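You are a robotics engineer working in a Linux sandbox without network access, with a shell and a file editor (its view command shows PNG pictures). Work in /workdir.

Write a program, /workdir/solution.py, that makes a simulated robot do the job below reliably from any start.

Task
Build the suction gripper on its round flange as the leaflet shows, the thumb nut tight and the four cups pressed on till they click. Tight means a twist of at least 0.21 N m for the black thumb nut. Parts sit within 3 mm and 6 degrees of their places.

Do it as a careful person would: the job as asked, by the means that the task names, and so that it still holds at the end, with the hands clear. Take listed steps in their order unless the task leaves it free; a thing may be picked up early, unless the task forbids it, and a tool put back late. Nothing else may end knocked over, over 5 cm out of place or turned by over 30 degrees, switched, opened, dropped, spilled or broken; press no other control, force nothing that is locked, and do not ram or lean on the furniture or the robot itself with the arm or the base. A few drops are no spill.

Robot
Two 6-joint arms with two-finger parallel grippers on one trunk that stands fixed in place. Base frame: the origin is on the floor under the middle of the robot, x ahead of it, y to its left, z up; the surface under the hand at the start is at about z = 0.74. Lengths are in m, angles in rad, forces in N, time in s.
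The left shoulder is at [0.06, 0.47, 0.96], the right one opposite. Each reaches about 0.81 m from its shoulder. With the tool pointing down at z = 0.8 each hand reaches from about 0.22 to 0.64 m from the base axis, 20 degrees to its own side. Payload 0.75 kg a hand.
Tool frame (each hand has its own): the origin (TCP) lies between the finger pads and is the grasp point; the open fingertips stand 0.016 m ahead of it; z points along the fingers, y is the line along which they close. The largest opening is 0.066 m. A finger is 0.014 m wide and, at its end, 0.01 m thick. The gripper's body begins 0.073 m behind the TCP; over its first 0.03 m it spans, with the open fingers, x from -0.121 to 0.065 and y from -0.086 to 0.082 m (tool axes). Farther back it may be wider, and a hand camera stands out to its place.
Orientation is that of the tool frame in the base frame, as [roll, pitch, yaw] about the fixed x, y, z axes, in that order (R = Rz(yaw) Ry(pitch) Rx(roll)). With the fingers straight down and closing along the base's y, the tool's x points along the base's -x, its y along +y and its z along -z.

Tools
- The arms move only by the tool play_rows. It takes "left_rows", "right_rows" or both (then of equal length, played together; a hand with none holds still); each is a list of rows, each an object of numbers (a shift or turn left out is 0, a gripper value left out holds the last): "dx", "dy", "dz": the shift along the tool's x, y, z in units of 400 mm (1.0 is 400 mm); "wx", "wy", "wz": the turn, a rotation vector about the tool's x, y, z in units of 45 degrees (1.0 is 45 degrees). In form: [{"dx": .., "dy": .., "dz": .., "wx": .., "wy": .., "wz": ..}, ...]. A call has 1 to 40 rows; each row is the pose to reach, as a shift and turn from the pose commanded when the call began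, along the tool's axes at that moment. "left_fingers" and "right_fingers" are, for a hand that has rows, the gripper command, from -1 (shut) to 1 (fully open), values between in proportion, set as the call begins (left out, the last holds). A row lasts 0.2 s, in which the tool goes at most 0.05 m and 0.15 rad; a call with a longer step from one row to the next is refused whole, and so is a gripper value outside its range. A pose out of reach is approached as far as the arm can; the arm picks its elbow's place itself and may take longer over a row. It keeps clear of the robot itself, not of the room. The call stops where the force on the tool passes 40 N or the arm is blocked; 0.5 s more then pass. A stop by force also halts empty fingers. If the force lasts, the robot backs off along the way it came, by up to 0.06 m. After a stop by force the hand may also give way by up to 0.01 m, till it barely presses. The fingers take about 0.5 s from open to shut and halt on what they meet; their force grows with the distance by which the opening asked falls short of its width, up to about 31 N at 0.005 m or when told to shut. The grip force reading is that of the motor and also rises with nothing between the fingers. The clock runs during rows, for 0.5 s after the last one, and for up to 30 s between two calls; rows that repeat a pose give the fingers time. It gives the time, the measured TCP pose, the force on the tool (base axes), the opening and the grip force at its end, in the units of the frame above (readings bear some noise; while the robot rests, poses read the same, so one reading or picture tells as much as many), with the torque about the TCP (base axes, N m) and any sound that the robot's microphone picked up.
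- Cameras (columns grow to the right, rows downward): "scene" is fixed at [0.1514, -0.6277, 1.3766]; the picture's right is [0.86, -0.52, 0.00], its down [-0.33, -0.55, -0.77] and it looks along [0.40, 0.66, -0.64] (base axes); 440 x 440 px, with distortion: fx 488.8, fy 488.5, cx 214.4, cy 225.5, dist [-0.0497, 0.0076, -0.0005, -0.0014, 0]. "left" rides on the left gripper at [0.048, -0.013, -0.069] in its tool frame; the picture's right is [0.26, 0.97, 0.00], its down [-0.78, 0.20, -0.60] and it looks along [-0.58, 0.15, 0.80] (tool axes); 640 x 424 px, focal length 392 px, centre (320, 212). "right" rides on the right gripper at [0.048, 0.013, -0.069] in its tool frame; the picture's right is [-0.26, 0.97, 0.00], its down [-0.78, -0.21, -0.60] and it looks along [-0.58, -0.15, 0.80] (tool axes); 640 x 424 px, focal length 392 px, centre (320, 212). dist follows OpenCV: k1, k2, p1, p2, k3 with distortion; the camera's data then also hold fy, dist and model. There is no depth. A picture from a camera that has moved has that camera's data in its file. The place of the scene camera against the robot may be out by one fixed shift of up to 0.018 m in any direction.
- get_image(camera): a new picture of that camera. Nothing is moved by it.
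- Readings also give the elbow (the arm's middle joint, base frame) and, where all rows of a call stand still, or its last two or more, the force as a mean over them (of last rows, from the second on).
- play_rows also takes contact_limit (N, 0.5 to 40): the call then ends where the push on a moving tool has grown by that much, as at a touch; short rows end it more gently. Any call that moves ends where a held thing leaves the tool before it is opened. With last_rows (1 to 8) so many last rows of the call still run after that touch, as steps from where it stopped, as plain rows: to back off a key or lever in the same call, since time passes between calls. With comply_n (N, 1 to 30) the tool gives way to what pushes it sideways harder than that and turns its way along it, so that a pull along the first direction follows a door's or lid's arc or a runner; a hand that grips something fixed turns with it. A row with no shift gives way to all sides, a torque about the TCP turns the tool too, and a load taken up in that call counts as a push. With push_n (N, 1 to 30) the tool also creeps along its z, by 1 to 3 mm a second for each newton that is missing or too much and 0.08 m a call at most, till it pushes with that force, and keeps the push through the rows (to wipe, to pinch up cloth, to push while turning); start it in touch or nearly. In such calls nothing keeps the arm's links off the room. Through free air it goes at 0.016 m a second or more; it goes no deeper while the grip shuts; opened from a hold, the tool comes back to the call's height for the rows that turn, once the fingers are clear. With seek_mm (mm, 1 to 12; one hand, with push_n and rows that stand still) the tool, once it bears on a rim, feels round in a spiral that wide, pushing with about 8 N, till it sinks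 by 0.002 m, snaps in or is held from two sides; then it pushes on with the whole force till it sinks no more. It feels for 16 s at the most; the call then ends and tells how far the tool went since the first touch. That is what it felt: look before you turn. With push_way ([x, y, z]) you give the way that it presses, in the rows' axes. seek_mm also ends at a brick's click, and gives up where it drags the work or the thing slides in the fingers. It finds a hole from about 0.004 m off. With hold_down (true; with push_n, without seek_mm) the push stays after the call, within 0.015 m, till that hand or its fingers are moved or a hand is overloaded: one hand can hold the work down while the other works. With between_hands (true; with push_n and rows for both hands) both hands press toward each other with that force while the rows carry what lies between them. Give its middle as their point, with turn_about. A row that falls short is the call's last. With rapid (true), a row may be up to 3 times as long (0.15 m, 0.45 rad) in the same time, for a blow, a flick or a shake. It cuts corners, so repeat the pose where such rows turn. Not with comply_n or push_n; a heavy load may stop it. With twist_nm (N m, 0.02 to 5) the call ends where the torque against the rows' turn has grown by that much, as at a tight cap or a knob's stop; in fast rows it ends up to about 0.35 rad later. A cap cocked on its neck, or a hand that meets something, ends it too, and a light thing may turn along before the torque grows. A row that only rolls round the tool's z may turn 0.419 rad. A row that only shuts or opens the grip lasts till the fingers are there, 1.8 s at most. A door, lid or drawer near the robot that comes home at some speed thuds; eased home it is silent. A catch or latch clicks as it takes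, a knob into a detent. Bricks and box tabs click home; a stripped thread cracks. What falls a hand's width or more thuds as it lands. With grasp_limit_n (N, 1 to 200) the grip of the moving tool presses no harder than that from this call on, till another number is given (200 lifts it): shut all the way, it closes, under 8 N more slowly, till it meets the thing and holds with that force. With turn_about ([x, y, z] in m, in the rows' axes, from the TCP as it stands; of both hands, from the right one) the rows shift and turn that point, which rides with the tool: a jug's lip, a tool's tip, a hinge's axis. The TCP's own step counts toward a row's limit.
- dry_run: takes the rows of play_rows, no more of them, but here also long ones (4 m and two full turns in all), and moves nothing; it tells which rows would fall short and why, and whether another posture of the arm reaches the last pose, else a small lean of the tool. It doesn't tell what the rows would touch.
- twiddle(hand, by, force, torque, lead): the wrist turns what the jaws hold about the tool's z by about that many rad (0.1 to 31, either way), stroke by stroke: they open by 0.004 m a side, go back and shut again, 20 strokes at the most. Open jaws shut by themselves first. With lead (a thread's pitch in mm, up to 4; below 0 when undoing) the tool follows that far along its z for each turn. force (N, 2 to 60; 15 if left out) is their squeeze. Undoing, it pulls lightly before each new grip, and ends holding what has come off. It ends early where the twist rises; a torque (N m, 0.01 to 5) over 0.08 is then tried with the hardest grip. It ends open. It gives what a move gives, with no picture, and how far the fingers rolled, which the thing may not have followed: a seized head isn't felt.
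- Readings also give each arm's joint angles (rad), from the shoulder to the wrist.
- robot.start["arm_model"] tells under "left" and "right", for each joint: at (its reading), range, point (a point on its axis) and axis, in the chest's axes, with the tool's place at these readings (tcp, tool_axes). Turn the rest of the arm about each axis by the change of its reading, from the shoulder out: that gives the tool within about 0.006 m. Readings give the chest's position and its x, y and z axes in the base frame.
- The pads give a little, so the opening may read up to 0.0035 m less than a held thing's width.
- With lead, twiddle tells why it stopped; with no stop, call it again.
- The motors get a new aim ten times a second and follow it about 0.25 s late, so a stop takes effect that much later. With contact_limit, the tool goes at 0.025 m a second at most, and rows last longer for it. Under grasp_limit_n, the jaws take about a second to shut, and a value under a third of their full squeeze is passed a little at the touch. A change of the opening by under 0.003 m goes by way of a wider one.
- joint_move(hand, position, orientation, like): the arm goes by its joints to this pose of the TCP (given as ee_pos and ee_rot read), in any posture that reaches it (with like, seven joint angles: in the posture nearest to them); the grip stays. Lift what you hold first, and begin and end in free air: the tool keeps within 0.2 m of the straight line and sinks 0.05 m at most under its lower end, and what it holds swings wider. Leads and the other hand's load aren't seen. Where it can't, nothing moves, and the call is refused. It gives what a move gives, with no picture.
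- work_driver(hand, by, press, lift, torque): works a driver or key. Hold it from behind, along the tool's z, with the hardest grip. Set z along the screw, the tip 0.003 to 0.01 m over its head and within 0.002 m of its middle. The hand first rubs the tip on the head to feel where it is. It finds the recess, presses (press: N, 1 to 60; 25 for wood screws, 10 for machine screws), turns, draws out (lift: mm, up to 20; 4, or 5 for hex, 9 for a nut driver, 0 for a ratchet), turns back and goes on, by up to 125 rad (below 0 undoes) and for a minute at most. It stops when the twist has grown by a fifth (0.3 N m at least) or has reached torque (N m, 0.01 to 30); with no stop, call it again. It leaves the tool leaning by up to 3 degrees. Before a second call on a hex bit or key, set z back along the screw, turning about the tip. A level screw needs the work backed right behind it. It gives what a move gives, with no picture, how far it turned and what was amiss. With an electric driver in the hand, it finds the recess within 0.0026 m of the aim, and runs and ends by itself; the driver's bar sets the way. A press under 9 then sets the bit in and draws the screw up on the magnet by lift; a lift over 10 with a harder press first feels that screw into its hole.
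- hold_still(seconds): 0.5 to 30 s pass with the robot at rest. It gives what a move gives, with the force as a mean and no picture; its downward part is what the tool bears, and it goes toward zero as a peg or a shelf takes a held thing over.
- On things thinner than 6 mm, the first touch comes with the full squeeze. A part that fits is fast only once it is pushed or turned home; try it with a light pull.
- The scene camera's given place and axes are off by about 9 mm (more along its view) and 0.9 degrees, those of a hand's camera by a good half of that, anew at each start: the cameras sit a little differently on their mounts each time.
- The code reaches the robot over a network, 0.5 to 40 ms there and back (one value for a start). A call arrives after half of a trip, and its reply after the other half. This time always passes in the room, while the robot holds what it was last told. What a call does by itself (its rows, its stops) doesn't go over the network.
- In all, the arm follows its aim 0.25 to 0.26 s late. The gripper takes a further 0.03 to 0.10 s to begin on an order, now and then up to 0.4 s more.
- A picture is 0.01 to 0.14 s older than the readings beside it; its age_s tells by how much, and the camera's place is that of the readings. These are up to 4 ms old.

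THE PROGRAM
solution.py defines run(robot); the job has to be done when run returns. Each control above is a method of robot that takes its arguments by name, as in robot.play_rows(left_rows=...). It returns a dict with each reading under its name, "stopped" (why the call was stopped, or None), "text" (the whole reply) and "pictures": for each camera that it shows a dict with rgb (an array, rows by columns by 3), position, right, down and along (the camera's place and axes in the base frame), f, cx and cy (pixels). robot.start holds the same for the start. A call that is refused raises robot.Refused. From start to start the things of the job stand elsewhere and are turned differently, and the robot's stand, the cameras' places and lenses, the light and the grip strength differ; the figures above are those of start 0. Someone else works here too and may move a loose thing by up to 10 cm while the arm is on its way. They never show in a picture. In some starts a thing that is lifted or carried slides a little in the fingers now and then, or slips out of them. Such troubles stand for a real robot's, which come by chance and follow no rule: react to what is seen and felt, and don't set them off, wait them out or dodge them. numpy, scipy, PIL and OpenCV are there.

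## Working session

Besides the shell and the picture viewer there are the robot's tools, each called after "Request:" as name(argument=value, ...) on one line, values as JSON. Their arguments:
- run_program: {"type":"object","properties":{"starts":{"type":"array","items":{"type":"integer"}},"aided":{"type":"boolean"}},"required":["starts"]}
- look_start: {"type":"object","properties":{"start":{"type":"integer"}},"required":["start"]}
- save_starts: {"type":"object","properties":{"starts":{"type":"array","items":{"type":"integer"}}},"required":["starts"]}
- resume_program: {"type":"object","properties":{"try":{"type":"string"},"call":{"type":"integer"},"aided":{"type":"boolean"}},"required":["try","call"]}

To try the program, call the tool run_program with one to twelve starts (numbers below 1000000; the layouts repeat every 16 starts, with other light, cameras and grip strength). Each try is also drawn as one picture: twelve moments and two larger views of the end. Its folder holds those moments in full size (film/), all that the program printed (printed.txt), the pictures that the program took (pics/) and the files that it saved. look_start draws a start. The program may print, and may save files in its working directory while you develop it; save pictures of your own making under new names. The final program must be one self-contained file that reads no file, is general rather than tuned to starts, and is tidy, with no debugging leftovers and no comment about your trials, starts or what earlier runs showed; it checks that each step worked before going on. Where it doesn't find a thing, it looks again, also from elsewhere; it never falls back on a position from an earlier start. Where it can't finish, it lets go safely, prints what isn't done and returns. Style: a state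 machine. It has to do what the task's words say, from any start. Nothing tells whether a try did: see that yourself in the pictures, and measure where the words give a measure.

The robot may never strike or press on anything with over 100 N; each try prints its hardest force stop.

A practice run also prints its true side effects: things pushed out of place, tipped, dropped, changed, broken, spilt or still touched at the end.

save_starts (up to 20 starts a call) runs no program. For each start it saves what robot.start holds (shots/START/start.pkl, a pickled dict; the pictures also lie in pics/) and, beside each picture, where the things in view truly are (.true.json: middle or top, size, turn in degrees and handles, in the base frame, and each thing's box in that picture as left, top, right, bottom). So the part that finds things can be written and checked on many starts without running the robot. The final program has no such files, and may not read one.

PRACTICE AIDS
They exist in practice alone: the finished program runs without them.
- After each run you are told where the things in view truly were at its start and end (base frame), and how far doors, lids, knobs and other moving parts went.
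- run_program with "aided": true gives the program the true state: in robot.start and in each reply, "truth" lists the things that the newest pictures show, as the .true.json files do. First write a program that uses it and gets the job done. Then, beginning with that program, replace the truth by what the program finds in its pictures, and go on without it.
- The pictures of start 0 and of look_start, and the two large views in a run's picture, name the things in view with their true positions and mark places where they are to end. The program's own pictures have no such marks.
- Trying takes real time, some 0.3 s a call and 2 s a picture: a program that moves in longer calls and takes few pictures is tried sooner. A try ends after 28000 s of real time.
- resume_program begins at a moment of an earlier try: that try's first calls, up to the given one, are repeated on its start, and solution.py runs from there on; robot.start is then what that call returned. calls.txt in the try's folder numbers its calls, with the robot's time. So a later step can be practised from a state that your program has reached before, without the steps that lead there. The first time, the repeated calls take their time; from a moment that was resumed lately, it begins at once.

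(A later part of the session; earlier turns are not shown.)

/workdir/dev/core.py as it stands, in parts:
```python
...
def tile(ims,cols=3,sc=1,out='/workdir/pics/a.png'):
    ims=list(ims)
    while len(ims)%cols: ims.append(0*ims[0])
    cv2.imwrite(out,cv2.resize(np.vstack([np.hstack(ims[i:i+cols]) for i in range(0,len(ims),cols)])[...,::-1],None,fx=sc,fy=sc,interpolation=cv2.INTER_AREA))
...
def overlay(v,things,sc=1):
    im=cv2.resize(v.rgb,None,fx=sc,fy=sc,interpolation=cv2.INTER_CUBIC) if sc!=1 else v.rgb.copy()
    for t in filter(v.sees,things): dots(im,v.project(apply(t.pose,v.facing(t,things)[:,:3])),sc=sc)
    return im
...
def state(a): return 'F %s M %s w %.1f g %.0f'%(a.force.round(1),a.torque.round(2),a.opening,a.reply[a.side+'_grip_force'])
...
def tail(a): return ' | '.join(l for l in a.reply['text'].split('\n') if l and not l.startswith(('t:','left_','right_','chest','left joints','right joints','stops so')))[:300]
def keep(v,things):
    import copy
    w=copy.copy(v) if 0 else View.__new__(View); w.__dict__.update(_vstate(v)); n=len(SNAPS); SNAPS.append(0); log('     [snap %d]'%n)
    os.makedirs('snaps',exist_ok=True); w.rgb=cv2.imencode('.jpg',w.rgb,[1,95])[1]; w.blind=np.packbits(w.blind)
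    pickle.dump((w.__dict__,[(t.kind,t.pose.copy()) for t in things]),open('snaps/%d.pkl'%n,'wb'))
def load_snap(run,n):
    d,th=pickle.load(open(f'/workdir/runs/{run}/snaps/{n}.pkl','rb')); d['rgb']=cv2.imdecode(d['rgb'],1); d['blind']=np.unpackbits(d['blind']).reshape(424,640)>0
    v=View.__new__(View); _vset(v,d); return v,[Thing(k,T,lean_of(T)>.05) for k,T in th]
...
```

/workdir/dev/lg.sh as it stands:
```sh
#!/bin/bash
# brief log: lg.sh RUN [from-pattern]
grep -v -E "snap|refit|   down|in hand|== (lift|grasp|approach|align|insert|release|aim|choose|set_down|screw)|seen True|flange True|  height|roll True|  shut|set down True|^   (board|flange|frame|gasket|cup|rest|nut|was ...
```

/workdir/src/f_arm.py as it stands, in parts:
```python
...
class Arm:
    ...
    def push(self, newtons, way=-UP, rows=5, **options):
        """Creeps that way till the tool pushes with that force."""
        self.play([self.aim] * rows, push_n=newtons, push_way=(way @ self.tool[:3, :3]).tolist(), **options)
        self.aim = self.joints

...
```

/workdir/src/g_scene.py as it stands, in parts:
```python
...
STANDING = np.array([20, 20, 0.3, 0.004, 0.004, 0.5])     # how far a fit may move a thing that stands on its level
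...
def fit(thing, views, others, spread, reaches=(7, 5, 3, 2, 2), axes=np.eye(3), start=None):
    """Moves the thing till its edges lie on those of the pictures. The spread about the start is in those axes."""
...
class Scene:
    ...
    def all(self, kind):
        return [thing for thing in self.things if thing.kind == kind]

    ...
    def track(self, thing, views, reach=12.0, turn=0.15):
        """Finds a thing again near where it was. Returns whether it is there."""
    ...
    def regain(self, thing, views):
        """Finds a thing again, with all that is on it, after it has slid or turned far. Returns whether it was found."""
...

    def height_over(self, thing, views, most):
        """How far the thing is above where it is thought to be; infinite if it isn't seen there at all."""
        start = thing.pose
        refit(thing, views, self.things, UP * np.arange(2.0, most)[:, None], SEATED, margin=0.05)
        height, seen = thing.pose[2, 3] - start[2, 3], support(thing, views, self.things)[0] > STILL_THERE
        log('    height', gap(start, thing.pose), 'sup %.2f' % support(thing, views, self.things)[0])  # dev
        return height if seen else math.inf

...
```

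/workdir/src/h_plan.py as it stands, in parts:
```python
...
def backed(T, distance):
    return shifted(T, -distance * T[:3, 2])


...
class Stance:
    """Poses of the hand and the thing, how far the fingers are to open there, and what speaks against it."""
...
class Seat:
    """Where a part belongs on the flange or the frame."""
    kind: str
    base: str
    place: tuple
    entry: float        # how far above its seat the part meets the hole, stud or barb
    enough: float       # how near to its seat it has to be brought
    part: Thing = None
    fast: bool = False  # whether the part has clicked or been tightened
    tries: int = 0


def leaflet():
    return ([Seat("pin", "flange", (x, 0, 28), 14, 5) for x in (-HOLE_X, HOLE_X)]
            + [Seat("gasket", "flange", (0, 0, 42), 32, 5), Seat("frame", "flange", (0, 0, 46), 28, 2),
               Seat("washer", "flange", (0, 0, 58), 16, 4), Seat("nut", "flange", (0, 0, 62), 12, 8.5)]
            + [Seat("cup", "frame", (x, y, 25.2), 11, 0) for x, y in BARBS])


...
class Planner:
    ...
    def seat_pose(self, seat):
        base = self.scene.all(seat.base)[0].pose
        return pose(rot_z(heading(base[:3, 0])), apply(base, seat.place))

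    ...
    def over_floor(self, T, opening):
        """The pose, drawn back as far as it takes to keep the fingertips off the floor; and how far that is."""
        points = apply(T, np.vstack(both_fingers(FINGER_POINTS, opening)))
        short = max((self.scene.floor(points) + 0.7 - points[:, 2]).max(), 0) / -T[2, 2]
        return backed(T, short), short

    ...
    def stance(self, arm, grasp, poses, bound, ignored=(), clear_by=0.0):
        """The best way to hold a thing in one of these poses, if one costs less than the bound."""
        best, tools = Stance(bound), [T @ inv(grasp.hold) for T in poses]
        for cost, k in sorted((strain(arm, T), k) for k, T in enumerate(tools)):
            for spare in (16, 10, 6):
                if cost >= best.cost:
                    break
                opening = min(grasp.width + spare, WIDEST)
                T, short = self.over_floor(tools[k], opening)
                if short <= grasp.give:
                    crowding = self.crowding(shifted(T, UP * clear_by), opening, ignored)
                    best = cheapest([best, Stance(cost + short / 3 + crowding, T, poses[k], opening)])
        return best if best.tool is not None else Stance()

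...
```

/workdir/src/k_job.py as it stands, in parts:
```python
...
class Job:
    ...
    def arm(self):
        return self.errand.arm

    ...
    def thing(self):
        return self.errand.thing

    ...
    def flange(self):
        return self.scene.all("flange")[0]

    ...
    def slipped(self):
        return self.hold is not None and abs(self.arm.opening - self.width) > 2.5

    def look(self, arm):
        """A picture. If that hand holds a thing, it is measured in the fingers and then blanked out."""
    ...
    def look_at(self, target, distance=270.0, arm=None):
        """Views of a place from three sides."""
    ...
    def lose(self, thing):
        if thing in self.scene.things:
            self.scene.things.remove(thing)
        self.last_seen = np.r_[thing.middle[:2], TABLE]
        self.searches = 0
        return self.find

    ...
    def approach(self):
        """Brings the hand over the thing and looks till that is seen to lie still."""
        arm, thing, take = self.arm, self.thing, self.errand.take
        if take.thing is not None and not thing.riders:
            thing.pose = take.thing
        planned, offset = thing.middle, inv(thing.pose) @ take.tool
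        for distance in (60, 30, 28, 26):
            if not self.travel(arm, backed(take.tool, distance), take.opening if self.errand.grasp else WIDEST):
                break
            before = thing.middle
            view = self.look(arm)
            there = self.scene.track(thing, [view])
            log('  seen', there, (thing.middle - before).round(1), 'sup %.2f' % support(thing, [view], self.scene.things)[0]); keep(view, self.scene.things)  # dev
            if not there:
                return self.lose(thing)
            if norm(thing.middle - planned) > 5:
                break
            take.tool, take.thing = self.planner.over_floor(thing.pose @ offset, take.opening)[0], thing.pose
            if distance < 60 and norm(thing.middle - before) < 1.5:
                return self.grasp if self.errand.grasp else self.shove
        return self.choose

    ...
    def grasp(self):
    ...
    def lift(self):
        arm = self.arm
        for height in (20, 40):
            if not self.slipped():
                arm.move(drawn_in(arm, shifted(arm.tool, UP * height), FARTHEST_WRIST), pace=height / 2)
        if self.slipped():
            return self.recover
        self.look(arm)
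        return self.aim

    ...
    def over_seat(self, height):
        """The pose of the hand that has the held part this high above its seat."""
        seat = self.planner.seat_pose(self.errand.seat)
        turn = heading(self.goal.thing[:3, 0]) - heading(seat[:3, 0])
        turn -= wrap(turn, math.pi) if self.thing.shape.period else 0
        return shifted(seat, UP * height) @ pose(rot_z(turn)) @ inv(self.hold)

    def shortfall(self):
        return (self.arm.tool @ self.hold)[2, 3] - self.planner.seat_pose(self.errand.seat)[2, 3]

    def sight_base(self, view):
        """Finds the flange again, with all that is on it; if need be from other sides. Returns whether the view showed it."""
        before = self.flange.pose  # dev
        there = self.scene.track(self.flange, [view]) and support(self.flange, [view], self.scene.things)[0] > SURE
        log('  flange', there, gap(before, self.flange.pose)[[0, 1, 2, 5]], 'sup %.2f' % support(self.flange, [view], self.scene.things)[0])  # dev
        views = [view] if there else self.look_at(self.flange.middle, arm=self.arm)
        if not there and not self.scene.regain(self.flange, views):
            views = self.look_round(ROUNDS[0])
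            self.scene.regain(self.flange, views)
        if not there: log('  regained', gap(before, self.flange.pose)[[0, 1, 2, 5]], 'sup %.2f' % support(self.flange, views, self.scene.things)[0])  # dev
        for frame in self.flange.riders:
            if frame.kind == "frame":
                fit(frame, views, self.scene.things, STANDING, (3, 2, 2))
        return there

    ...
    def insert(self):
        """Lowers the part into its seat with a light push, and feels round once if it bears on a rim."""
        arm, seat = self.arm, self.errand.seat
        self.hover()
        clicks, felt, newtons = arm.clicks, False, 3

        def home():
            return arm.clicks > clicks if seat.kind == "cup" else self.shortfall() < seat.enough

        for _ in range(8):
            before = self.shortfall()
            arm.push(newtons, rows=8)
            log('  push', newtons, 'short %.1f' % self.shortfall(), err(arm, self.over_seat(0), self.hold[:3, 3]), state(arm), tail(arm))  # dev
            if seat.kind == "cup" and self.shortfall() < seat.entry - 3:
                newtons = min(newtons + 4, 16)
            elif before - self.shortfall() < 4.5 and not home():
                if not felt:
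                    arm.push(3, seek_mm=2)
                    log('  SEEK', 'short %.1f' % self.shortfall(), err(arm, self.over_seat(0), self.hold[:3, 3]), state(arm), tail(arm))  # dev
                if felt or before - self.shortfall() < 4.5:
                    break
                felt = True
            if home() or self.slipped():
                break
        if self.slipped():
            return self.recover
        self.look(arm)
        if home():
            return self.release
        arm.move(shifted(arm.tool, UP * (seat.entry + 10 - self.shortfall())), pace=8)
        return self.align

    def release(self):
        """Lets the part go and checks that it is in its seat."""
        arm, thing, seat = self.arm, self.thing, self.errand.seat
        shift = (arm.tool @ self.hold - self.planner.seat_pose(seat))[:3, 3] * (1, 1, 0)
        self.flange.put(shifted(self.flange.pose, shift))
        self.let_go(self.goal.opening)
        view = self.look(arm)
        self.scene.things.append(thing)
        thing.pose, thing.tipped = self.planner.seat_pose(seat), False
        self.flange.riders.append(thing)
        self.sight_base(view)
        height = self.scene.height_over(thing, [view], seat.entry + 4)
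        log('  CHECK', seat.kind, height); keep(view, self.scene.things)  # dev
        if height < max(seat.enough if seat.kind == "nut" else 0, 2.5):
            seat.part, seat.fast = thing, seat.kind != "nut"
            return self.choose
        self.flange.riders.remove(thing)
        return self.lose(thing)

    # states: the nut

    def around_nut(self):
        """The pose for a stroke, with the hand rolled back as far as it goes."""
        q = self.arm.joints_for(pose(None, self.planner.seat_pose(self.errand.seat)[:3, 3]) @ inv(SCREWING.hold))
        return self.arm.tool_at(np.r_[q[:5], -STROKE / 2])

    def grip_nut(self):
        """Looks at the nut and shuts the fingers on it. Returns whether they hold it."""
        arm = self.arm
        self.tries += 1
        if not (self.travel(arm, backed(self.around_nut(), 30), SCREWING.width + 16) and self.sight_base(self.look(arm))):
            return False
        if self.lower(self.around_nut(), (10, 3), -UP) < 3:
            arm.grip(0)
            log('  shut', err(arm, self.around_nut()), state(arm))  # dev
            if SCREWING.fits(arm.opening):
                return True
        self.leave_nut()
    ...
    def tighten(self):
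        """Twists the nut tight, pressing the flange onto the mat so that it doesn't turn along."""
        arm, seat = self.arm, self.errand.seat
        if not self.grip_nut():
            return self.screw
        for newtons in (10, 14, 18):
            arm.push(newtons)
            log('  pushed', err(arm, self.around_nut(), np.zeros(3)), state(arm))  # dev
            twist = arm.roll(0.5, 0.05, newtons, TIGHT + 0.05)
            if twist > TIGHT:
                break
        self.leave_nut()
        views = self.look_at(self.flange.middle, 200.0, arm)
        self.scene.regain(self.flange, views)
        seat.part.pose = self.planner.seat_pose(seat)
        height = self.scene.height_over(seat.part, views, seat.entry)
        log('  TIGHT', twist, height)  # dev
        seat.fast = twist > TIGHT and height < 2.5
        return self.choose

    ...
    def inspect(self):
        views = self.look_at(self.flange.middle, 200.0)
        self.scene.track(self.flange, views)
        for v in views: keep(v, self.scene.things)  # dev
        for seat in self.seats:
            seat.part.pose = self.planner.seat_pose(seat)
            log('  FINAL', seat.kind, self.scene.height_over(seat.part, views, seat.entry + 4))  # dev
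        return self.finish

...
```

```bash
cd /workdir/dev; ./lg.sh 019_start18; grep -B22 "CHECK nut" ../runs/019_start18/log.txt | cut -c1-140
```

```text
== survey 0 t 0
  errand l pin    (324,138) cost 0.2 take 0.1 lean 0 open 16 slant 0 -> seat
  push 3 short 14.1 [ 3.8 -0.7 14.1] F [-1.7  4.1  5.7] Mz -0.02 w 6.8 g 32 
  SEEK short 0.1 [ 1.7 -0.3  0.1] F [ 0.4 -0.1  3.9] Mz 0.01 w 6.8 g 33 went: [-0.00, 0.00, -0.01] | stopped in row 5 (left hand): it sank and bears again, or is held fro
  CHECK pin 0.37
  errand l pin    (239,43) cost 0.4 take 0.2 lean 7 open 16 slant 7 -> seat
  push 3 short 12.5 [ 2.  -0.3 12.5] F [-2.1  4.1  8.8] Mz -0.03 w 7.0 g 33 
  SEEK short -0.5 [ 2.8 -0.5 -0.5] F [-0.8 -0.1  3. ] Mz 0.02 w 7.0 g 33 went: [0.00, -0.00, -0.01] | stopped in row 5 (left hand): it sank and bears again, or is held fr
  CHECK pin 0.14
  errand l gasket (299,281) cost 0.5 take 0.4 lean 0 open 16 slant 0 -> seat
  push 3 short 14.1 [-0.5 -0.  14.1] F [ 1.  -0.6  1. ] Mz 0.01 w 33.3 g 33 
  push 3 short 0.6 [-0.4 -0.4  0.6] F [-1.3  2.7 11.5] Mz -0.03 w 33.3 g 33 
  CHECK gasket 0.62
  errand l frame  (466,257) cost 0.2 take 0.1 lean 0 open 15 slant 0 -> seat
  push 3 short 11.2 [ 0.5  0.1 11.2] F [ 0.4 -2.4 -0.1] Mz -0.02 w 31.7 g 33 
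  push 3 short 0.7 [0.9 0.1 0.7] F [-1.3  0.8 11.5] Mz 0. w 31.7 g 33 
  CHECK frame 0.71
  errand l washer (510,87) cost 2.4 take 1.6 lean 15 open 16 slant 14 -> seat
  push 3 short 19.8 [ 0.4  0.1 19.8] F [-2.5  3.2  5.2] Mz 0. w 22.2 g 33 
  SEEK short 4.3 [1.3 1.2 4.3] F [-1.3  1.6  2.9] Mz -0.04 w 22.2 g 33 went: [0.00, -0.00, -0.01] | stopped in row 5 (left hand): it sank and bears again, or is held from
  push 3 short 4.1 [2.  1.3 4.1] F [-1.5  1.1  5.4] Mz 0.05 w 22.2 g 33 
  push 3 short 15.1 [ 4.4  0.8 15.1] F [-0.1  2.5  3.1] Mz 0.03 w 22.2 g 33 
  SEEK short 3.7 [2.2 0.8 3.7] F [-3.8  5.9  2.8] Mz 0.02 w 22.2 g 33 went: [-0.00, 0.00, -0.00]
  CHECK washer 1.46
  errand r nut    (284,-270) cost 1.5 take 0.6 lean 14 open 16 slant 14 -> seat
  push 3 short 7.8 [ 2.6 -0.1  7.8] F [-6.  -7.8  6.4] Mz -0.02 w 30.0 g 33 
  CHECK nut 8.53
== find 215 t 370
== find 222 t 388
== find 251 t 458
== find 286 t 553
== finish 317 t 630
== aim 201 t 351
== align 201 t 351
    refit [-1.  0.  0.] 0.43 0.47
  in hand [-0.013  0.033 -0.84  -0.     0.006  0.   ] w 30.0
     [snap 41]
  flange True [-1.257  0.81   0.019 -0.006] sup 0.74
    refit [ 0.  0. -1.] 0.41 0.40
  in hand [-0.28   0.051 -0.493 -0.001 -0.002  0.   ] w 30.0
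     [snap 42]
  flange True [-0.251 -0.289 -0.045  0.002] sup 0.66
== insert 205 t 359
    down 8 [-0.8 -1.2 -2.2] fz 1.1
    down 4 [-0.8  0.3 -0.9] fz 0.2
    down 1.5 [0.4 0.  1.5] fz 1.8
  push 3 short 7.8 [ 2.6 -0.1  7.8] F [-6.  -7.8  6.4] M [-0.3   0.02 -0.02] w 30.0 g 33 
    refit [ 0.  0. -1.] 0.45 0.46
  in hand [ 0.056  0.03  -0.848  0.     0.01  -0.   ] w 30.0
     [snap 43]
== release 210 t 365
  flange True [ 0.231  0.643  0.136 -0.032] sup 0.53
    refit [0. 0. 9.] 0.26 0.64
    height [ 0.109  0.031  8.534 -0.     0.001 -0.   ] sup 0.64
  CHECK nut 8.533635100481774
```

```bash
cd /workdir/dev; sed -n '/errand l washer/,/CHECK washer/p' ../runs/019_start18/log.txt | grep -v -E "==|flange" | cut -c1-110
```

```text
  errand l washer (510,87) cost 2.4 take 1.6 lean 15 open 16 slant 14 -> seat
  seen True [-0.  -0.4  0.2] sup 0.84
     [snap 28]
  seen True [-0.3 -0.2  0.2] sup 0.84
     [snap 29]
    down 10 [-0.2  0.6  1.4] fz 2.0
    down 3 [-0.2  0.   0.5] fz 1.6
    down 0 [0.7 0.5 0.7] fz 1.1
  shut [0.2 0.4 0.5] F [-3.2  1.5  1.5] M [-0.01 -0.1  -0.01] w 22.2 g 32
    refit [-1.  0. -4.] -0.03 0.67
  in hand [-0.394  0.01   1.191  0.     0.071  0.   ] w 22.2
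     [snap 30]
    refit [-1.  0.  2.] 0.53 0.65
  in hand [-0.146 -0.017  0.76   0.001  0.034  0.   ] w 22.2
     [snap 31]
    refit [-1.  0.  3.] 0.54 0.58
  in hand [-0.238 -0.01   0.692  0.001  0.071  0.   ] w 22.2
     [snap 32]
    down 8 [1.5 1.2 1.3] fz 2.1
    down 4 [ 0.2 -0.3 -0.1] fz 5.0
    down 1.5 [0.9 0.  2.3] fz 4.8
  push 3 short 19.8 [ 0.4  0.1 19.8] F [-2.5  3.2  5.2] M [-0.03 -0.06  0.  ] w 22.2 g 33 
  SEEK short 4.3 [1.3 1.2 4.3] F [-1.3  1.6  2.9] M [-0.01 -0.1  -0.04] w 22.2 g 33 the left tool went since t
  push 3 short 4.1 [2.  1.3 4.1] F [-1.5  1.1  5.4] M [0.16 0.01 0.05] w 22.2 g 33 
    refit [-1.  0.  2.] 0.47 0.48
  in hand [ 0.033 -0.015  0.297  0.001  0.08   0.   ] w 22.2
     [snap 33]
    refit [-1.  0.  2.] 0.56 0.60
  in hand [ 0.007 -0.037  0.474  0.001  0.047  0.   ] w 22.2
     [snap 34]
    refit [-2.  0.  5.] 0.42 0.53
  in hand [-0.067  0.001  0.542  0.001  0.091  0.   ] w 22.2
     [snap 35]
    down 8 [0.6 0.3 2.1] fz 2.2
    down 4 [-0.8  0.5  0.1] fz 0.8
    down 1.5 [1.3 0.5 2.3] fz 1.4
    down 1.5 [ 0.1  0.9 -0.4] fz -0.1
    down 1.5 [ 0.2  1.  -0.4] fz -1.2
    down 1.5 [ 0.1  1.  -0.3] fz -0.8
  push 3 short 15.1 [ 4.4  0.8 15.1] F [-0.1  2.5  3.1] M [0.16 0.09 0.03] w 22.2 g 33 
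  SEEK short 3.7 [2.2 0.8 3.7] F [-3.8  5.9  2.8] M [0.04 0.06 0.02] w 22.2 g 33 the left tool went since the 
    refit [0. 0. 0.] 0.39 0.39
  in hand [-0.048 -0.044  0.665  0.001  0.076  0.   ] w 22.2
     [snap 36]
    refit [0. 0. 4.] 0.71 0.72
    height [ 0.088 -0.105  1.465 -0.     0.    -0.   ] sup 0.71
  CHECK washer 1.464848638371791
```

```bash
cd /workdir/dev; export OMP_NUM_THREADS=1 OPENBLAS_NUM_THREADS=1; cat > crop2.py <<'EOF'
from core import *
import sys
ims=[]
for k in sys.argv[2].split(','):
    v,t=load_snap(sys.argv[1],int(k)); im=overlay(v,t,2); ims.append(im[180:620,420:860])
tile(ims,int(sys.argv[3]),float(sys.argv[4]) if len(sys.argv)>4 else 1)
EOF
python3 crop2.py 019_start18 29,30,31,32,33,35,36,42 4 0.9
```

```text
(no output)
```

View /workdir/pics/a.png

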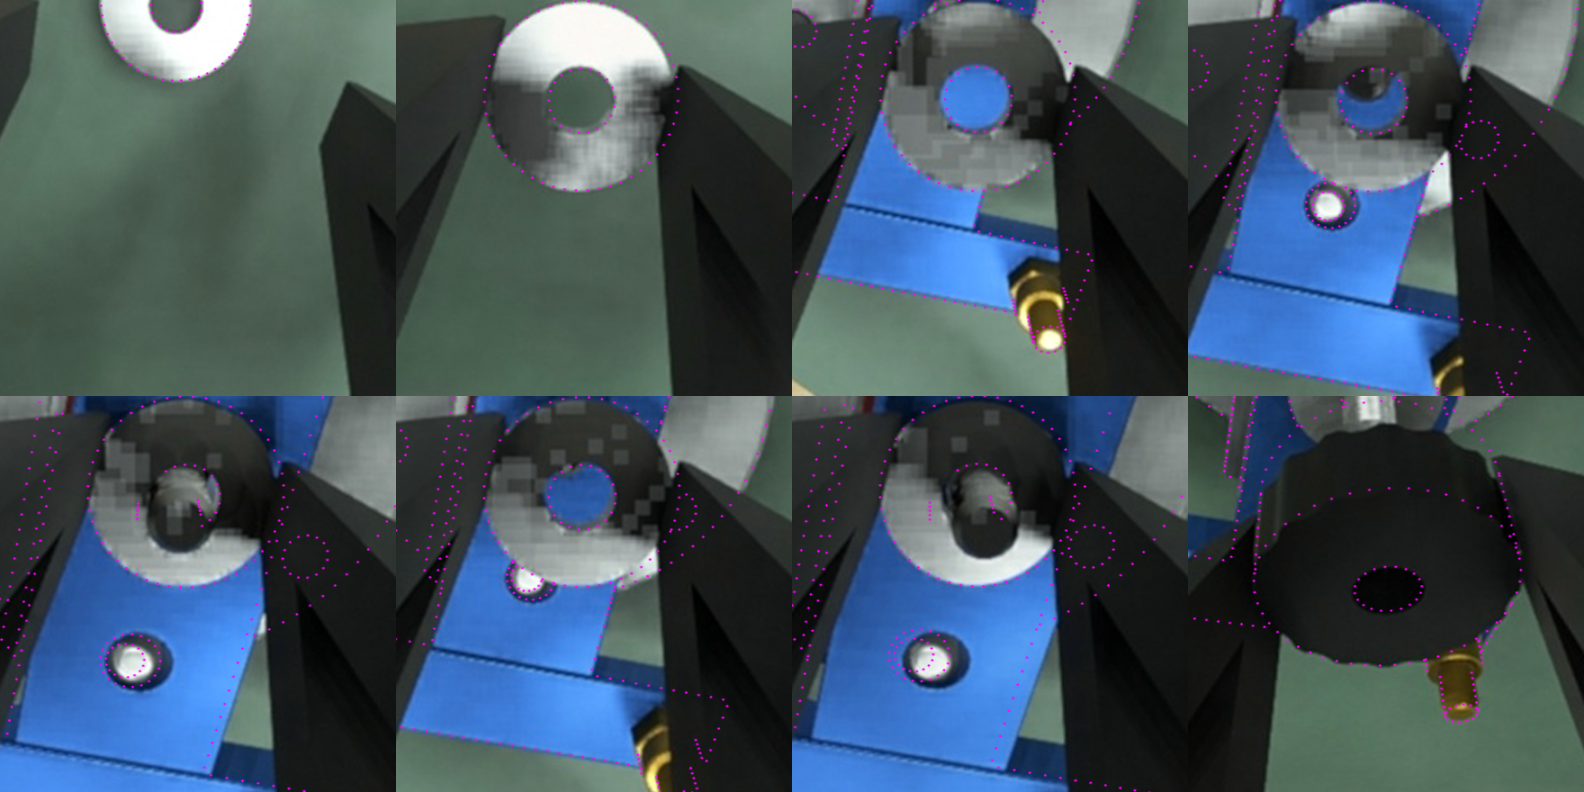

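```bash
cd /workdir; python3 - <<'EOF'
p='src/h_plan.py'; s=open(p).read()
s=s.replace('''    enough: float       # how near to its seat it has to be brought
''','''    enough: float       # how near to its seat it has to be brought before it is let go
    rests: float = 2.5  # and how near it has to lie afterwards
''')
s=s.replace('''    return ([Seat("pin", "flange", (x, 0, 28), 14, 5) for x in (-HOLE_X, HOLE_X)]
            + [Seat("gasket", "flange", (0, 0, 42), 32, 5), Seat("frame", "flange", (0, 0, 46), 28, 2),
               Seat("washer", "flange", (0, 0, 58), 16, 4), Seat("nut", "flange", (0, 0, 62), 12, 8.5)]''','''    return ([Seat("pin", "flange", (x, 0, 28), 14, 7) for x in (-HOLE_X, HOLE_X)]
            + [Seat("gasket", "flange", (0, 0, 42), 32, 8), Seat("frame", "flange", (0, 0, 46), 28, 5),
               Seat("washer", "flange", (0, 0, 58), 16, 9), Seat("nut", "flange", (0, 0, 62), 12, 9.5, 10.5)]''')
s=s.replace('''            for spare in (16, 10, 6):
''','''            for spare, back in ((16, 0), (10, 0), (6, 0), (10, 1.2)):
''')
s=s.replace('''                T, short = self.over_floor(tools[k], opening)
                if short <= grasp.give:
''','''                T, short = self.over_floor(backed(tools[k], back), opening)
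                short += back
                if short <= grasp.give:
''')
s=s.replace("Stance(cost + short / 3 + crowding,","Stance(cost + short / 3 + back + crowding,")
open(p,'w').write(s)
p='src/k_job.py'; s=open(p).read()
a=s.index("        for _ in range(8):\n            before = self.shortfall()"); b=s.index("        if self.slipped():\n            return self.recover\n        self.look(arm)\n        if home()")
s=s[:a]+'''        for _ in range(8):
            before = self.shortfall()
            arm.push(newtons, rows=8)
            log('  push', newtons, 'short %.1f' % self.shortfall(), err(arm, self.over_seat(0), self.hold[:3, 3]), state(arm), tail(arm))  # dev
            if seat.kind == "cup" and self.shortfall() < seat.entry - 3:
                newtons = min(newtons + 4, 16)
            elif before - self.shortfall() < 4.5:
                if home() or felt:
                    break
                felt = True
                arm.push(3, seek_mm=2)
                log('  SEEK', 'short %.1f' % self.shortfall(), err(arm, self.over_seat(0), self.hold[:3, 3]), state(arm), tail(arm))  # dev
                if before - self.shortfall() < 4.5:
                    break
            if self.slipped() or home() and (seat.kind in ("cup", "nut") or self.shortfall() < 2):
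                break
'''+s[b:]
a=s.index("        view = self.look(arm)\n        self.scene.things.append(thing)"); b=s.index("    # states: the nut")
s=s[:a]+'''        thing.pose, thing.tipped = self.planner.seat_pose(seat), False
        self.scene.things.append(thing)
        self.flange.riders.append(thing)
        view = self.look(arm)
        self.sight_base(view)
        height = self.height_of(thing, seat, [view])
        log('  CHECK', seat.kind, height); keep(view, self.scene.things)  # dev
        if height > seat.rests:
            height = self.height_of(thing, seat, self.view_work(arm))
            log('  CHECK again', seat.kind, height)  # dev
        if height < seat.rests:
            seat.part, seat.fast = thing, seat.kind != "nut"
            return self.choose
        self.flange.riders.remove(thing)
        return self.choose if height < math.inf else self.lose(thing)

    def view_work(self, arm=None):
        views = self.look_at(self.flange.middle, 200.0, arm)
        self.scene.regain(self.flange, views)
        self.scene.fit_frame(views)
        for v in views: keep(v, self.scene.things)  # dev
        return views

    def height_of(self, part, seat, views):
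        """How far above its seat the views show the part; infinite if they don't show it there."""
        part.pose = self.planner.seat_pose(seat)
        return self.scene.height_over(part, views, seat.entry + 4)

'''+s[b:]
s=s.replace('''        for frame in self.flange.riders:
            if frame.kind == "frame":
                fit(frame, views, self.scene.things, STANDING, (3, 2, 2))
''','''        self.scene.fit_frame(views)
''')
s=s.replace('''        views = self.look_at(self.flange.middle, 200.0, arm)
        self.scene.regain(self.flange, views)
        seat.part.pose = self.planner.seat_pose(seat)
        height = self.scene.height_over(seat.part, views, seat.entry)
''','''        height = self.height_of(seat.part, seat, self.view_work(arm))
''')
s=s.replace('''        views = self.look_at(self.flange.middle, 200.0)
        self.scene.track(self.flange, views)
        for v in views: keep(v, self.scene.things)  # dev
        for seat in self.seats:
            seat.part.pose = self.planner.seat_pose(seat)
            log('  FINAL', seat.kind, self.scene.height_over(seat.part, views, seat.entry + 4))  # dev
''','''        views = self.view_work()
        log('  FINAL', [(seat.kind, round(self.height_of(seat.part, seat, views), 1)) for seat in self.seats])  # dev
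''')
open(p,'w').write(s)
p='src/g_scene.py'; s=open(p).read()
s=s.replace('''    def height_over(self''','''    def fit_frame(self, views):
        """The mounted frame has some play on the pins."""
        for frame in self.all("flange")[0].riders:
            if frame.kind == "frame":
                fit(frame, views, self.things, STANDING, (3, 2, 2))

    def height_over(self''')
open(p,'w').write(s)
EOF
cd dev; python3 -c "import core"
```

```text
(no output)
```

Request:
run_program(starts=[18,20])

```text
start 18: the program ran to its end; ended at 864 s after 486 calls; force stops 0; side effects: none; picture: runs/020_start18/film.png
truly, at the start (base frame, m): gripper flange middle [0.368, 0.046, 0.777], turned 32.0 degrees; dowel pin middle [0.247, 0.043, 0.755], turned -23.0 degrees; dowel pin middle [0.332, 0.138, 0.755], turned 18.0 degrees; red gasket middle [0.306, 0.281, 0.742], turned 72.0 degrees; blue cup frame middle [0.473, 0.257, 0.758], turned 18.0 degrees; thick washer middle [0.518, 0.087, 0.742], turned -165.0 degrees; black thumb nut middle [0.293, -0.271, 0.747], turned -96.0 degrees; orange suction cup middle [0.372, -0.347, 0.754], turned -77.0 degrees; orange suction cup middle [0.449, -0.332, 0.754], turned 84.0 degrees; orange suction cup middle [0.553, -0.181, 0.754], turned 131.0 degrees; orange suction cup middle [0.54, 0.03, 0.754], turned -111.0 degrees; wooden rest block middle [0.325, 0.2, 0.747], turned -90.0 degrees; wooden parts board middle [0.435, -0.175, 0.749], turned -90.0 degrees
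truly, at the end (base frame, m): gripper flange middle [0.385, 0.02, 0.777], turned -4.0 degrees; dowel pin middle [0.412, 0.019, 0.783], turned -10.0 degrees; dowel pin middle [0.358, 0.022, 0.783], turned 153.0 degrees; red gasket middle [0.384, 0.02, 0.784], turned 177.0 degrees; blue cup frame middle [0.384, 0.02, 0.804], turned -4.0 degrees; black thumb nut middle [0.385, 0.02, 0.809], turned 35.0 degrees; orange suction cup middle [0.332, 0.057, 0.826], turned -167.0 degrees; orange suction cup middle [0.327, -0.011, 0.826], turned 163.0 degrees; orange suction cup middle [0.437, -0.018, 0.826], turned 153.0 degrees; orange suction cup middle [0.441, 0.05, 0.826], turned -33.0 degrees; red mushroom head middle [0.345, 0.56, 0.754], turned -90.0 degrees; new element middle [0.395, -0.59, 0.767], turned -90.0 degrees; wooden rest block middle [0.325, 0.2, 0.747], turned -90.0 degrees; white fuse middle [0.47, 0.573, 0.765], turned -90.0 degrees; orange lamp lens middle [0.31, 0.63, 0.751], turned -90.0 degrees; grey fuse cap middle [0.38, 0.63, 0.754], turned -90.0 degrees
The suction gripper is built.

start 20: the program ran to its end; ended at 249 s after 130 calls; force stops 0; side effects: none; picture: runs/020_start20/film.png
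truly, at the start (base frame, m): gripper flange middle [0.382, -0.002, 0.777], turned -90.0 degrees; dowel pin middle [0.278, -0.249, 0.755], turned 175.0 degrees; dowel pin middle [0.46, 0.083, 0.755], turned 147.0 degrees; red gasket middle [0.596, -0.042, 0.742], turned 72.0 degrees; blue cup frame middle [0.513, 0.212, 0.758], turned 95.0 degrees; thick washer middle [0.322, -0.148, 0.742], turned 133.0 degrees; black thumb nut middle [0.34, -0.222, 0.747], turned -171.0 degrees; orange suction cup middle [0.414, 0.126, 0.754], turned -110.0 degrees; orange suction cup middle [0.594, -0.143, 0.754], turned -93.0 degrees; orange suction cup middle [0.348, 0.104, 0.754], turned 27.0 degrees; orange suction cup middle [0.62, -0.233, 0.754], turned -93.0 degrees; wooden rest block middle [0.325, 0.2, 0.747], turned -90.0 degrees; wooden parts board middle [0.435, -0.175, 0.749], turned -90.0 degrees
truly, at the end (base frame, m): gripper flange middle [0.288, -0.014, 0.777], turned -90.0 degrees; dowel pin middle [0.288, -0.041, 0.783], turned 88.0 degrees; dowel pin middle [0.288, 0.013, 0.783], turned 115.0 degrees; red gasket middle [0.607, -0.032, 0.742], turned 72.0 degrees; blue cup frame middle [0.513, 0.212, 0.758], turned 95.0 degrees; thick washer middle [0.322, -0.148, 0.742], turned 133.0 degrees; black thumb nut middle [0.34, -0.222, 0.747], turned -171.0 degrees; orange suction cup middle [0.414, 0.126, 0.754], turned -110.0 degrees; orange suction cup middle [0.594, -0.143, 0.754], turned -93.0 degrees; orange suction cup middle [0.348, 0.104, 0.754], turned 27.0 degrees; orange suction cup middle [0.62, -0.233, 0.754], turned -93.0 degrees; new element middle [0.395, -0.59, 0.767], turned -90.0 degrees; wooden rest block middle [0.325, 0.2, 0.747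], turned -90.0 degrees; wooden parts board middle [0.435, -0.175, 0.749], turned -90.0 degrees; clogged element middle [0.435, -0.74, 0.799], turned -90.0 degrees
Not done: gasket, frame, washer, nut, cup, cup, cup, cup (no hand can take the gasket to its place).
```

```bash
cd /workdir; ls; ls src dev; wc -l src/*; cat solution.py; ls runs | tail -10
```

```text
dev
pics
runs
shots
show.py
solution.py
src
start0
dev:
G.pkl
__pycache__
ba.py
ba2.py
ba_004_start0.pkl
ba_004_start2.pkl
ba_004_start4.pkl
c1.py
c2.py
core.py
cov.py
crop.py
crop2.py
f1.py
f2.py
fr1.py
fr2.py
fr3.py
fr4.py
geo.py
k2.pkl
k2.py
k3.pkl
k3.py
kfit.py
kin0.py
lg.sh
m1.py
maps.py
mk.py
o0.txt
o1.txt
o2.txt
o4.txt
p1.py
s1.py
s2.py
scene1.pkl
scene16.pkl
scene19.pkl
scene21.pkl
scene22.pkl
scene23.pkl
scene26.pkl
scene27.pkl
scene28.pkl
scene29.pkl
scene30.pkl
scene31.pkl
sheet.py
snaps.py
t1.py
t2.py
x1.py
xlib.py
z1.py
z2.py
z3.py

src:
a_math.py
b_shapes.py
c_view.py
f_arm.py
g_scene.py
h_plan.py
k_job.py
  149 src/a_math.py
  208 src/b_shapes.py
  243 src/c_view.py
  213 src/f_arm.py
  352 src/g_scene.py
  335 src/h_plan.py
  495 src/k_job.py
 1995 total
import sys; sys.path.insert(0,'/workdir/dev')
import core
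@core.guarded
def run(robot): core.Job(robot).run()
012_start30
013_start30
014_start30
015_start30
016_start24
017_start18
018_start18
019_start18
020_start18
020_start20
```

```bash
cd /workdir/dev; cat lg.sh; ./lg.sh 020_start18 | tail -90; echo ------; ./lg.sh 020_start20 | tail -40
```

```text
#!/bin/bash
# brief log: lg.sh RUN [from-pattern]
grep -v -E "snap|refit|   down|in hand|== (lift|grasp|approach|align|insert|release|aim|choose|set_down|screw)|seen True|flange True|  height|roll True|  shut|set down True|^   (board|flange|frame|gasket|cup|rest|nut|washer|pin) " /workdir/runs/$1/log.txt | sed -E 's/ M \[[^]]* +([-0-9.]+) *\]/ Mz \1/; s/the (left|right) tool went since the first touch/went/; s/([0-9]\.[0-9]{2})[0-9]+/\1/g' | cut -c1-${2:-170}
== survey 0 t 0
  errand l pin    (324,138) cost 0.2 take 0.1 lean 0 open 16 slant 0 -> seat
  push 3 short 13.2 [ 2.1  0.2 13.2] F [-2.4  3.4  5.3] Mz -0.03 w 6.8 g 32 
  SEEK short 0.0 [ 1.9 -0.6  0. ] F [0.1 0.7 4.6] Mz 0. w 6.8 g 33 went: [-0.00, 0.0, -0.01] | stopped in row 5 (left hand): it sank and bears again, or is held from two 
  CHECK pin 0.16
  errand l pin    (239,44) cost 0.4 take 0.2 lean 7 open 16 slant 7 -> seat
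  push 3 short 13.0 [ 2.  -0.3 13. ] F [-4.3  5.1  3.4] Mz 0.01 w 7.0 g 33 
  SEEK short -0.5 [ 3.1 -0.8 -0.5] F [-1.6  1.7  5.2] Mz 0.02 w 7.0 g 33 went: [0.00, -0.00, -0.01] | stopped in row 5 (left hand): it sank and bears again, or is held fr
  CHECK pin 0.38
  errand l gasket (298,281) cost 0.5 take 0.4 lean 0 open 16 slant 0 -> seat
  push 3 short 22.8 [ 0.9 -0.1 22.8] F [ 0.4 -1.3  1.5] Mz -0.01 w 32.9 g 33 
  push 3 short 10.4 [ 1.3 -0.4 10.4] F [ 1.7 -1.7  1.7] Mz 0. w 32.9 g 32 
  push 3 short 1.0 [ 1.5 -0.2  1. ] F [-0.9  1.5  7.7] Mz 0.01 w 32.9 g 33 
  CHECK gasket 0.73
  errand l frame  (466,257) cost 0.2 take 0.1 lean 0 open 15 slant 0 -> seat
  push 3 short 14.6 [ 1.6 -0.  14.6] F [-0.2  0.9  0.1] Mz 0. w 31.8 g 33 
  push 3 short 0.8 [2.1 0.2 0.8] F [-1.3  4.   8.3] Mz -0.01 w 31.8 g 33 
  CHECK frame 0.43
  errand l washer (510,87) cost 2.2 take 1.6 lean 15 open 16 slant 14 -> seat
  push 3 short 0.3 [0.  0.3 0.3] F [-0.4  2.2  7. ] Mz -0.11 w 22.0 g 33 
  CHECK washer 1.75
  errand r nut    (284,-269) cost 1.7 take 0.5 lean 14 open 16 slant 14 -> seat
  push 3 short 7.4 [ 0.2 -0.5  7.4] F [-2.3 -4.6  8.5] Mz 0.01 w 30.9 g 33 
  CHECK nut 2.75
  errand none
   roll False q5 -2.06 z 822.2 F [-2.1  2.2 -1.3] Mz -0.12 w 30.9 g 33 stopped in row 6 (left hand): the torque grew by the amount asked; the commanded pose is now the me
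== tighten 327 t 576
  pushed [ 0.3  0.3 -0. ] F [-3.1  5.3 13.4] Mz -0.01 w 30.9 g 33
  TIGHT 0.35 0.29
  errand r cup    (439,-332) cost 0.1 take 0.0 lean 0 open 16 slant 0 -> seat
  push 3 short 5.1 [-0.1  0.4  5.1] F [2.1 1.3 2.3] Mz -0.03 w 30.7 g 33 
  CHECK cup 0.36
  errand r cup    (362,-346) cost 1.2 take 0.5 lean 14 open 16 slant 14 -> seat
  push 3 short 7.8 [ 3.  -0.2  7.8] F [-0.5  0.4  4.5] Mz 0.01 w 29.8 g 33 
  CHECK cup 0.66
  errand r cup    (545,-181) cost 1.5 take 0.6 lean 15 open 16 slant 14 -> seat
  push 3 short 9.8 [5.8 2.3 9.8] F [-1.2 -2.   7.4] Mz -0.02 w 30.6 g 33 
  push 3 short 9.9 [6.  2.3 9.9] F [-2.  -2.7  3.5] Mz 0. w 30.6 g 33 
  SEEK short -14.3 [  8.7   6.  -14.3] F [-2.3 -3.5  3.2] Mz 0.01 w 30.6 g 33 went: [-0.00, 0.00, -0.02] | stopped in row 5 (right hand): it sank and bears again, or is h
  push 3 short -14.4 [ 13.8   5.9 -14.4] F [-2.7 -3.1  6.7] Mz -0.03 w 30.6 g 33 
  push 7 short -14.6 [ 15.    5.5 -14.6] F [-1.  -1.4  8.8] Mz -0.05 w 30.6 g 33 
  push 11 short -14.5 [ 16.8   5.1 -14.5] F [-2.4 -3.4 12.2] Mz -0.05 w 30.6 g 33 
  push 15 short -14.8 [ 19.8   4.8 -14.8] F [-3.8 -5.  16.1] Mz -0.03 w 30.6 g 33 
  push 16 short -14.8 [ 21.5   4.4 -14.8] F [-1.3 -3.2 17.3] Mz -0.06 w 30.6 g 33 
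  push 16 short -14.8 [ 22.1   4.3 -14.8] F [-2.3 -3.3 16.6] Mz -0.04 w 30.6 g 33 
  push 3 short 9.2 [ 4.6 -0.4  9.2] F [ 0.2 -2.2  5.9] Mz -0.06 w 30.6 g 33 
  push 3 short 8.5 [ 4.3 -1.   8.5] F [-0.5 -3.9  3.9] Mz 0.05 w 30.4 g 33 
  CHECK cup -0.19
  direct l cup    (532,30) cost 7.2 take 5.3 lean 30 open 16 slant 29 -> seat
  errand l cup    (532,30) cost 7.2 take 5.3 lean 30 open 16 slant 29 -> seat
  CHECK cup 0.09
== inspect 479 t 834
  FINAL [('pin', np.float64(0.4)), ('pin', np.float64(0.5)), ('gasket', np.float64(0.5)), ('frame', np.float64(0.3)), ('washer', inf), ('nut', np.float64(0.0)), ('cup', n
== finish 485 t 846
------
== survey 0 t 0
  errand l flange (380,4) cost 2.2 take 0.8 lean 7 open 16 slant 7 -> (array([285., -10.]), 0.0)
  errand r pin    (279,-242) cost 0.2 take 0.2 lean 0 open 16 slant 0 -> seat
  push 3 short 4.2 [ 1.4 -0.3  4.2] F [-2.5 -2.9  1.3] Mz 0.01 w 6.9 g 23 
  push 3 short -0.2 [ 2.5 -0.8 -0.2] F [-2.5 -4.2  6.3] Mz 0. w 6.9 g 22 
  CHECK pin -0.33
  errand l pin    (456,90) cost 0.5 take 0.4 lean 7 open 16 slant 7 -> seat
  push 3 short 5.1 [1.5 0.  5.1] F [0.1 0.4 1.4] Mz -0.03 w 6.7 g 23 
  push 3 short 0.3 [1.6 0.  0.3] F [1.2 1.4 7.9] Mz -0.03 w 6.7 g 23 
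  CHECK pin 0.12
  direct none
  errand r gasket (594,-32) cost 25.1 take 4.1 lean 29 open 0 slant 0 -> shove (array([582., -44.]), 0.0)
== shove 116 t 216
== find 123 t 226
   found gasket [605.4 -22.2 742.2] lean 0
  direct none
  errand none
== finish 129 t 239
```

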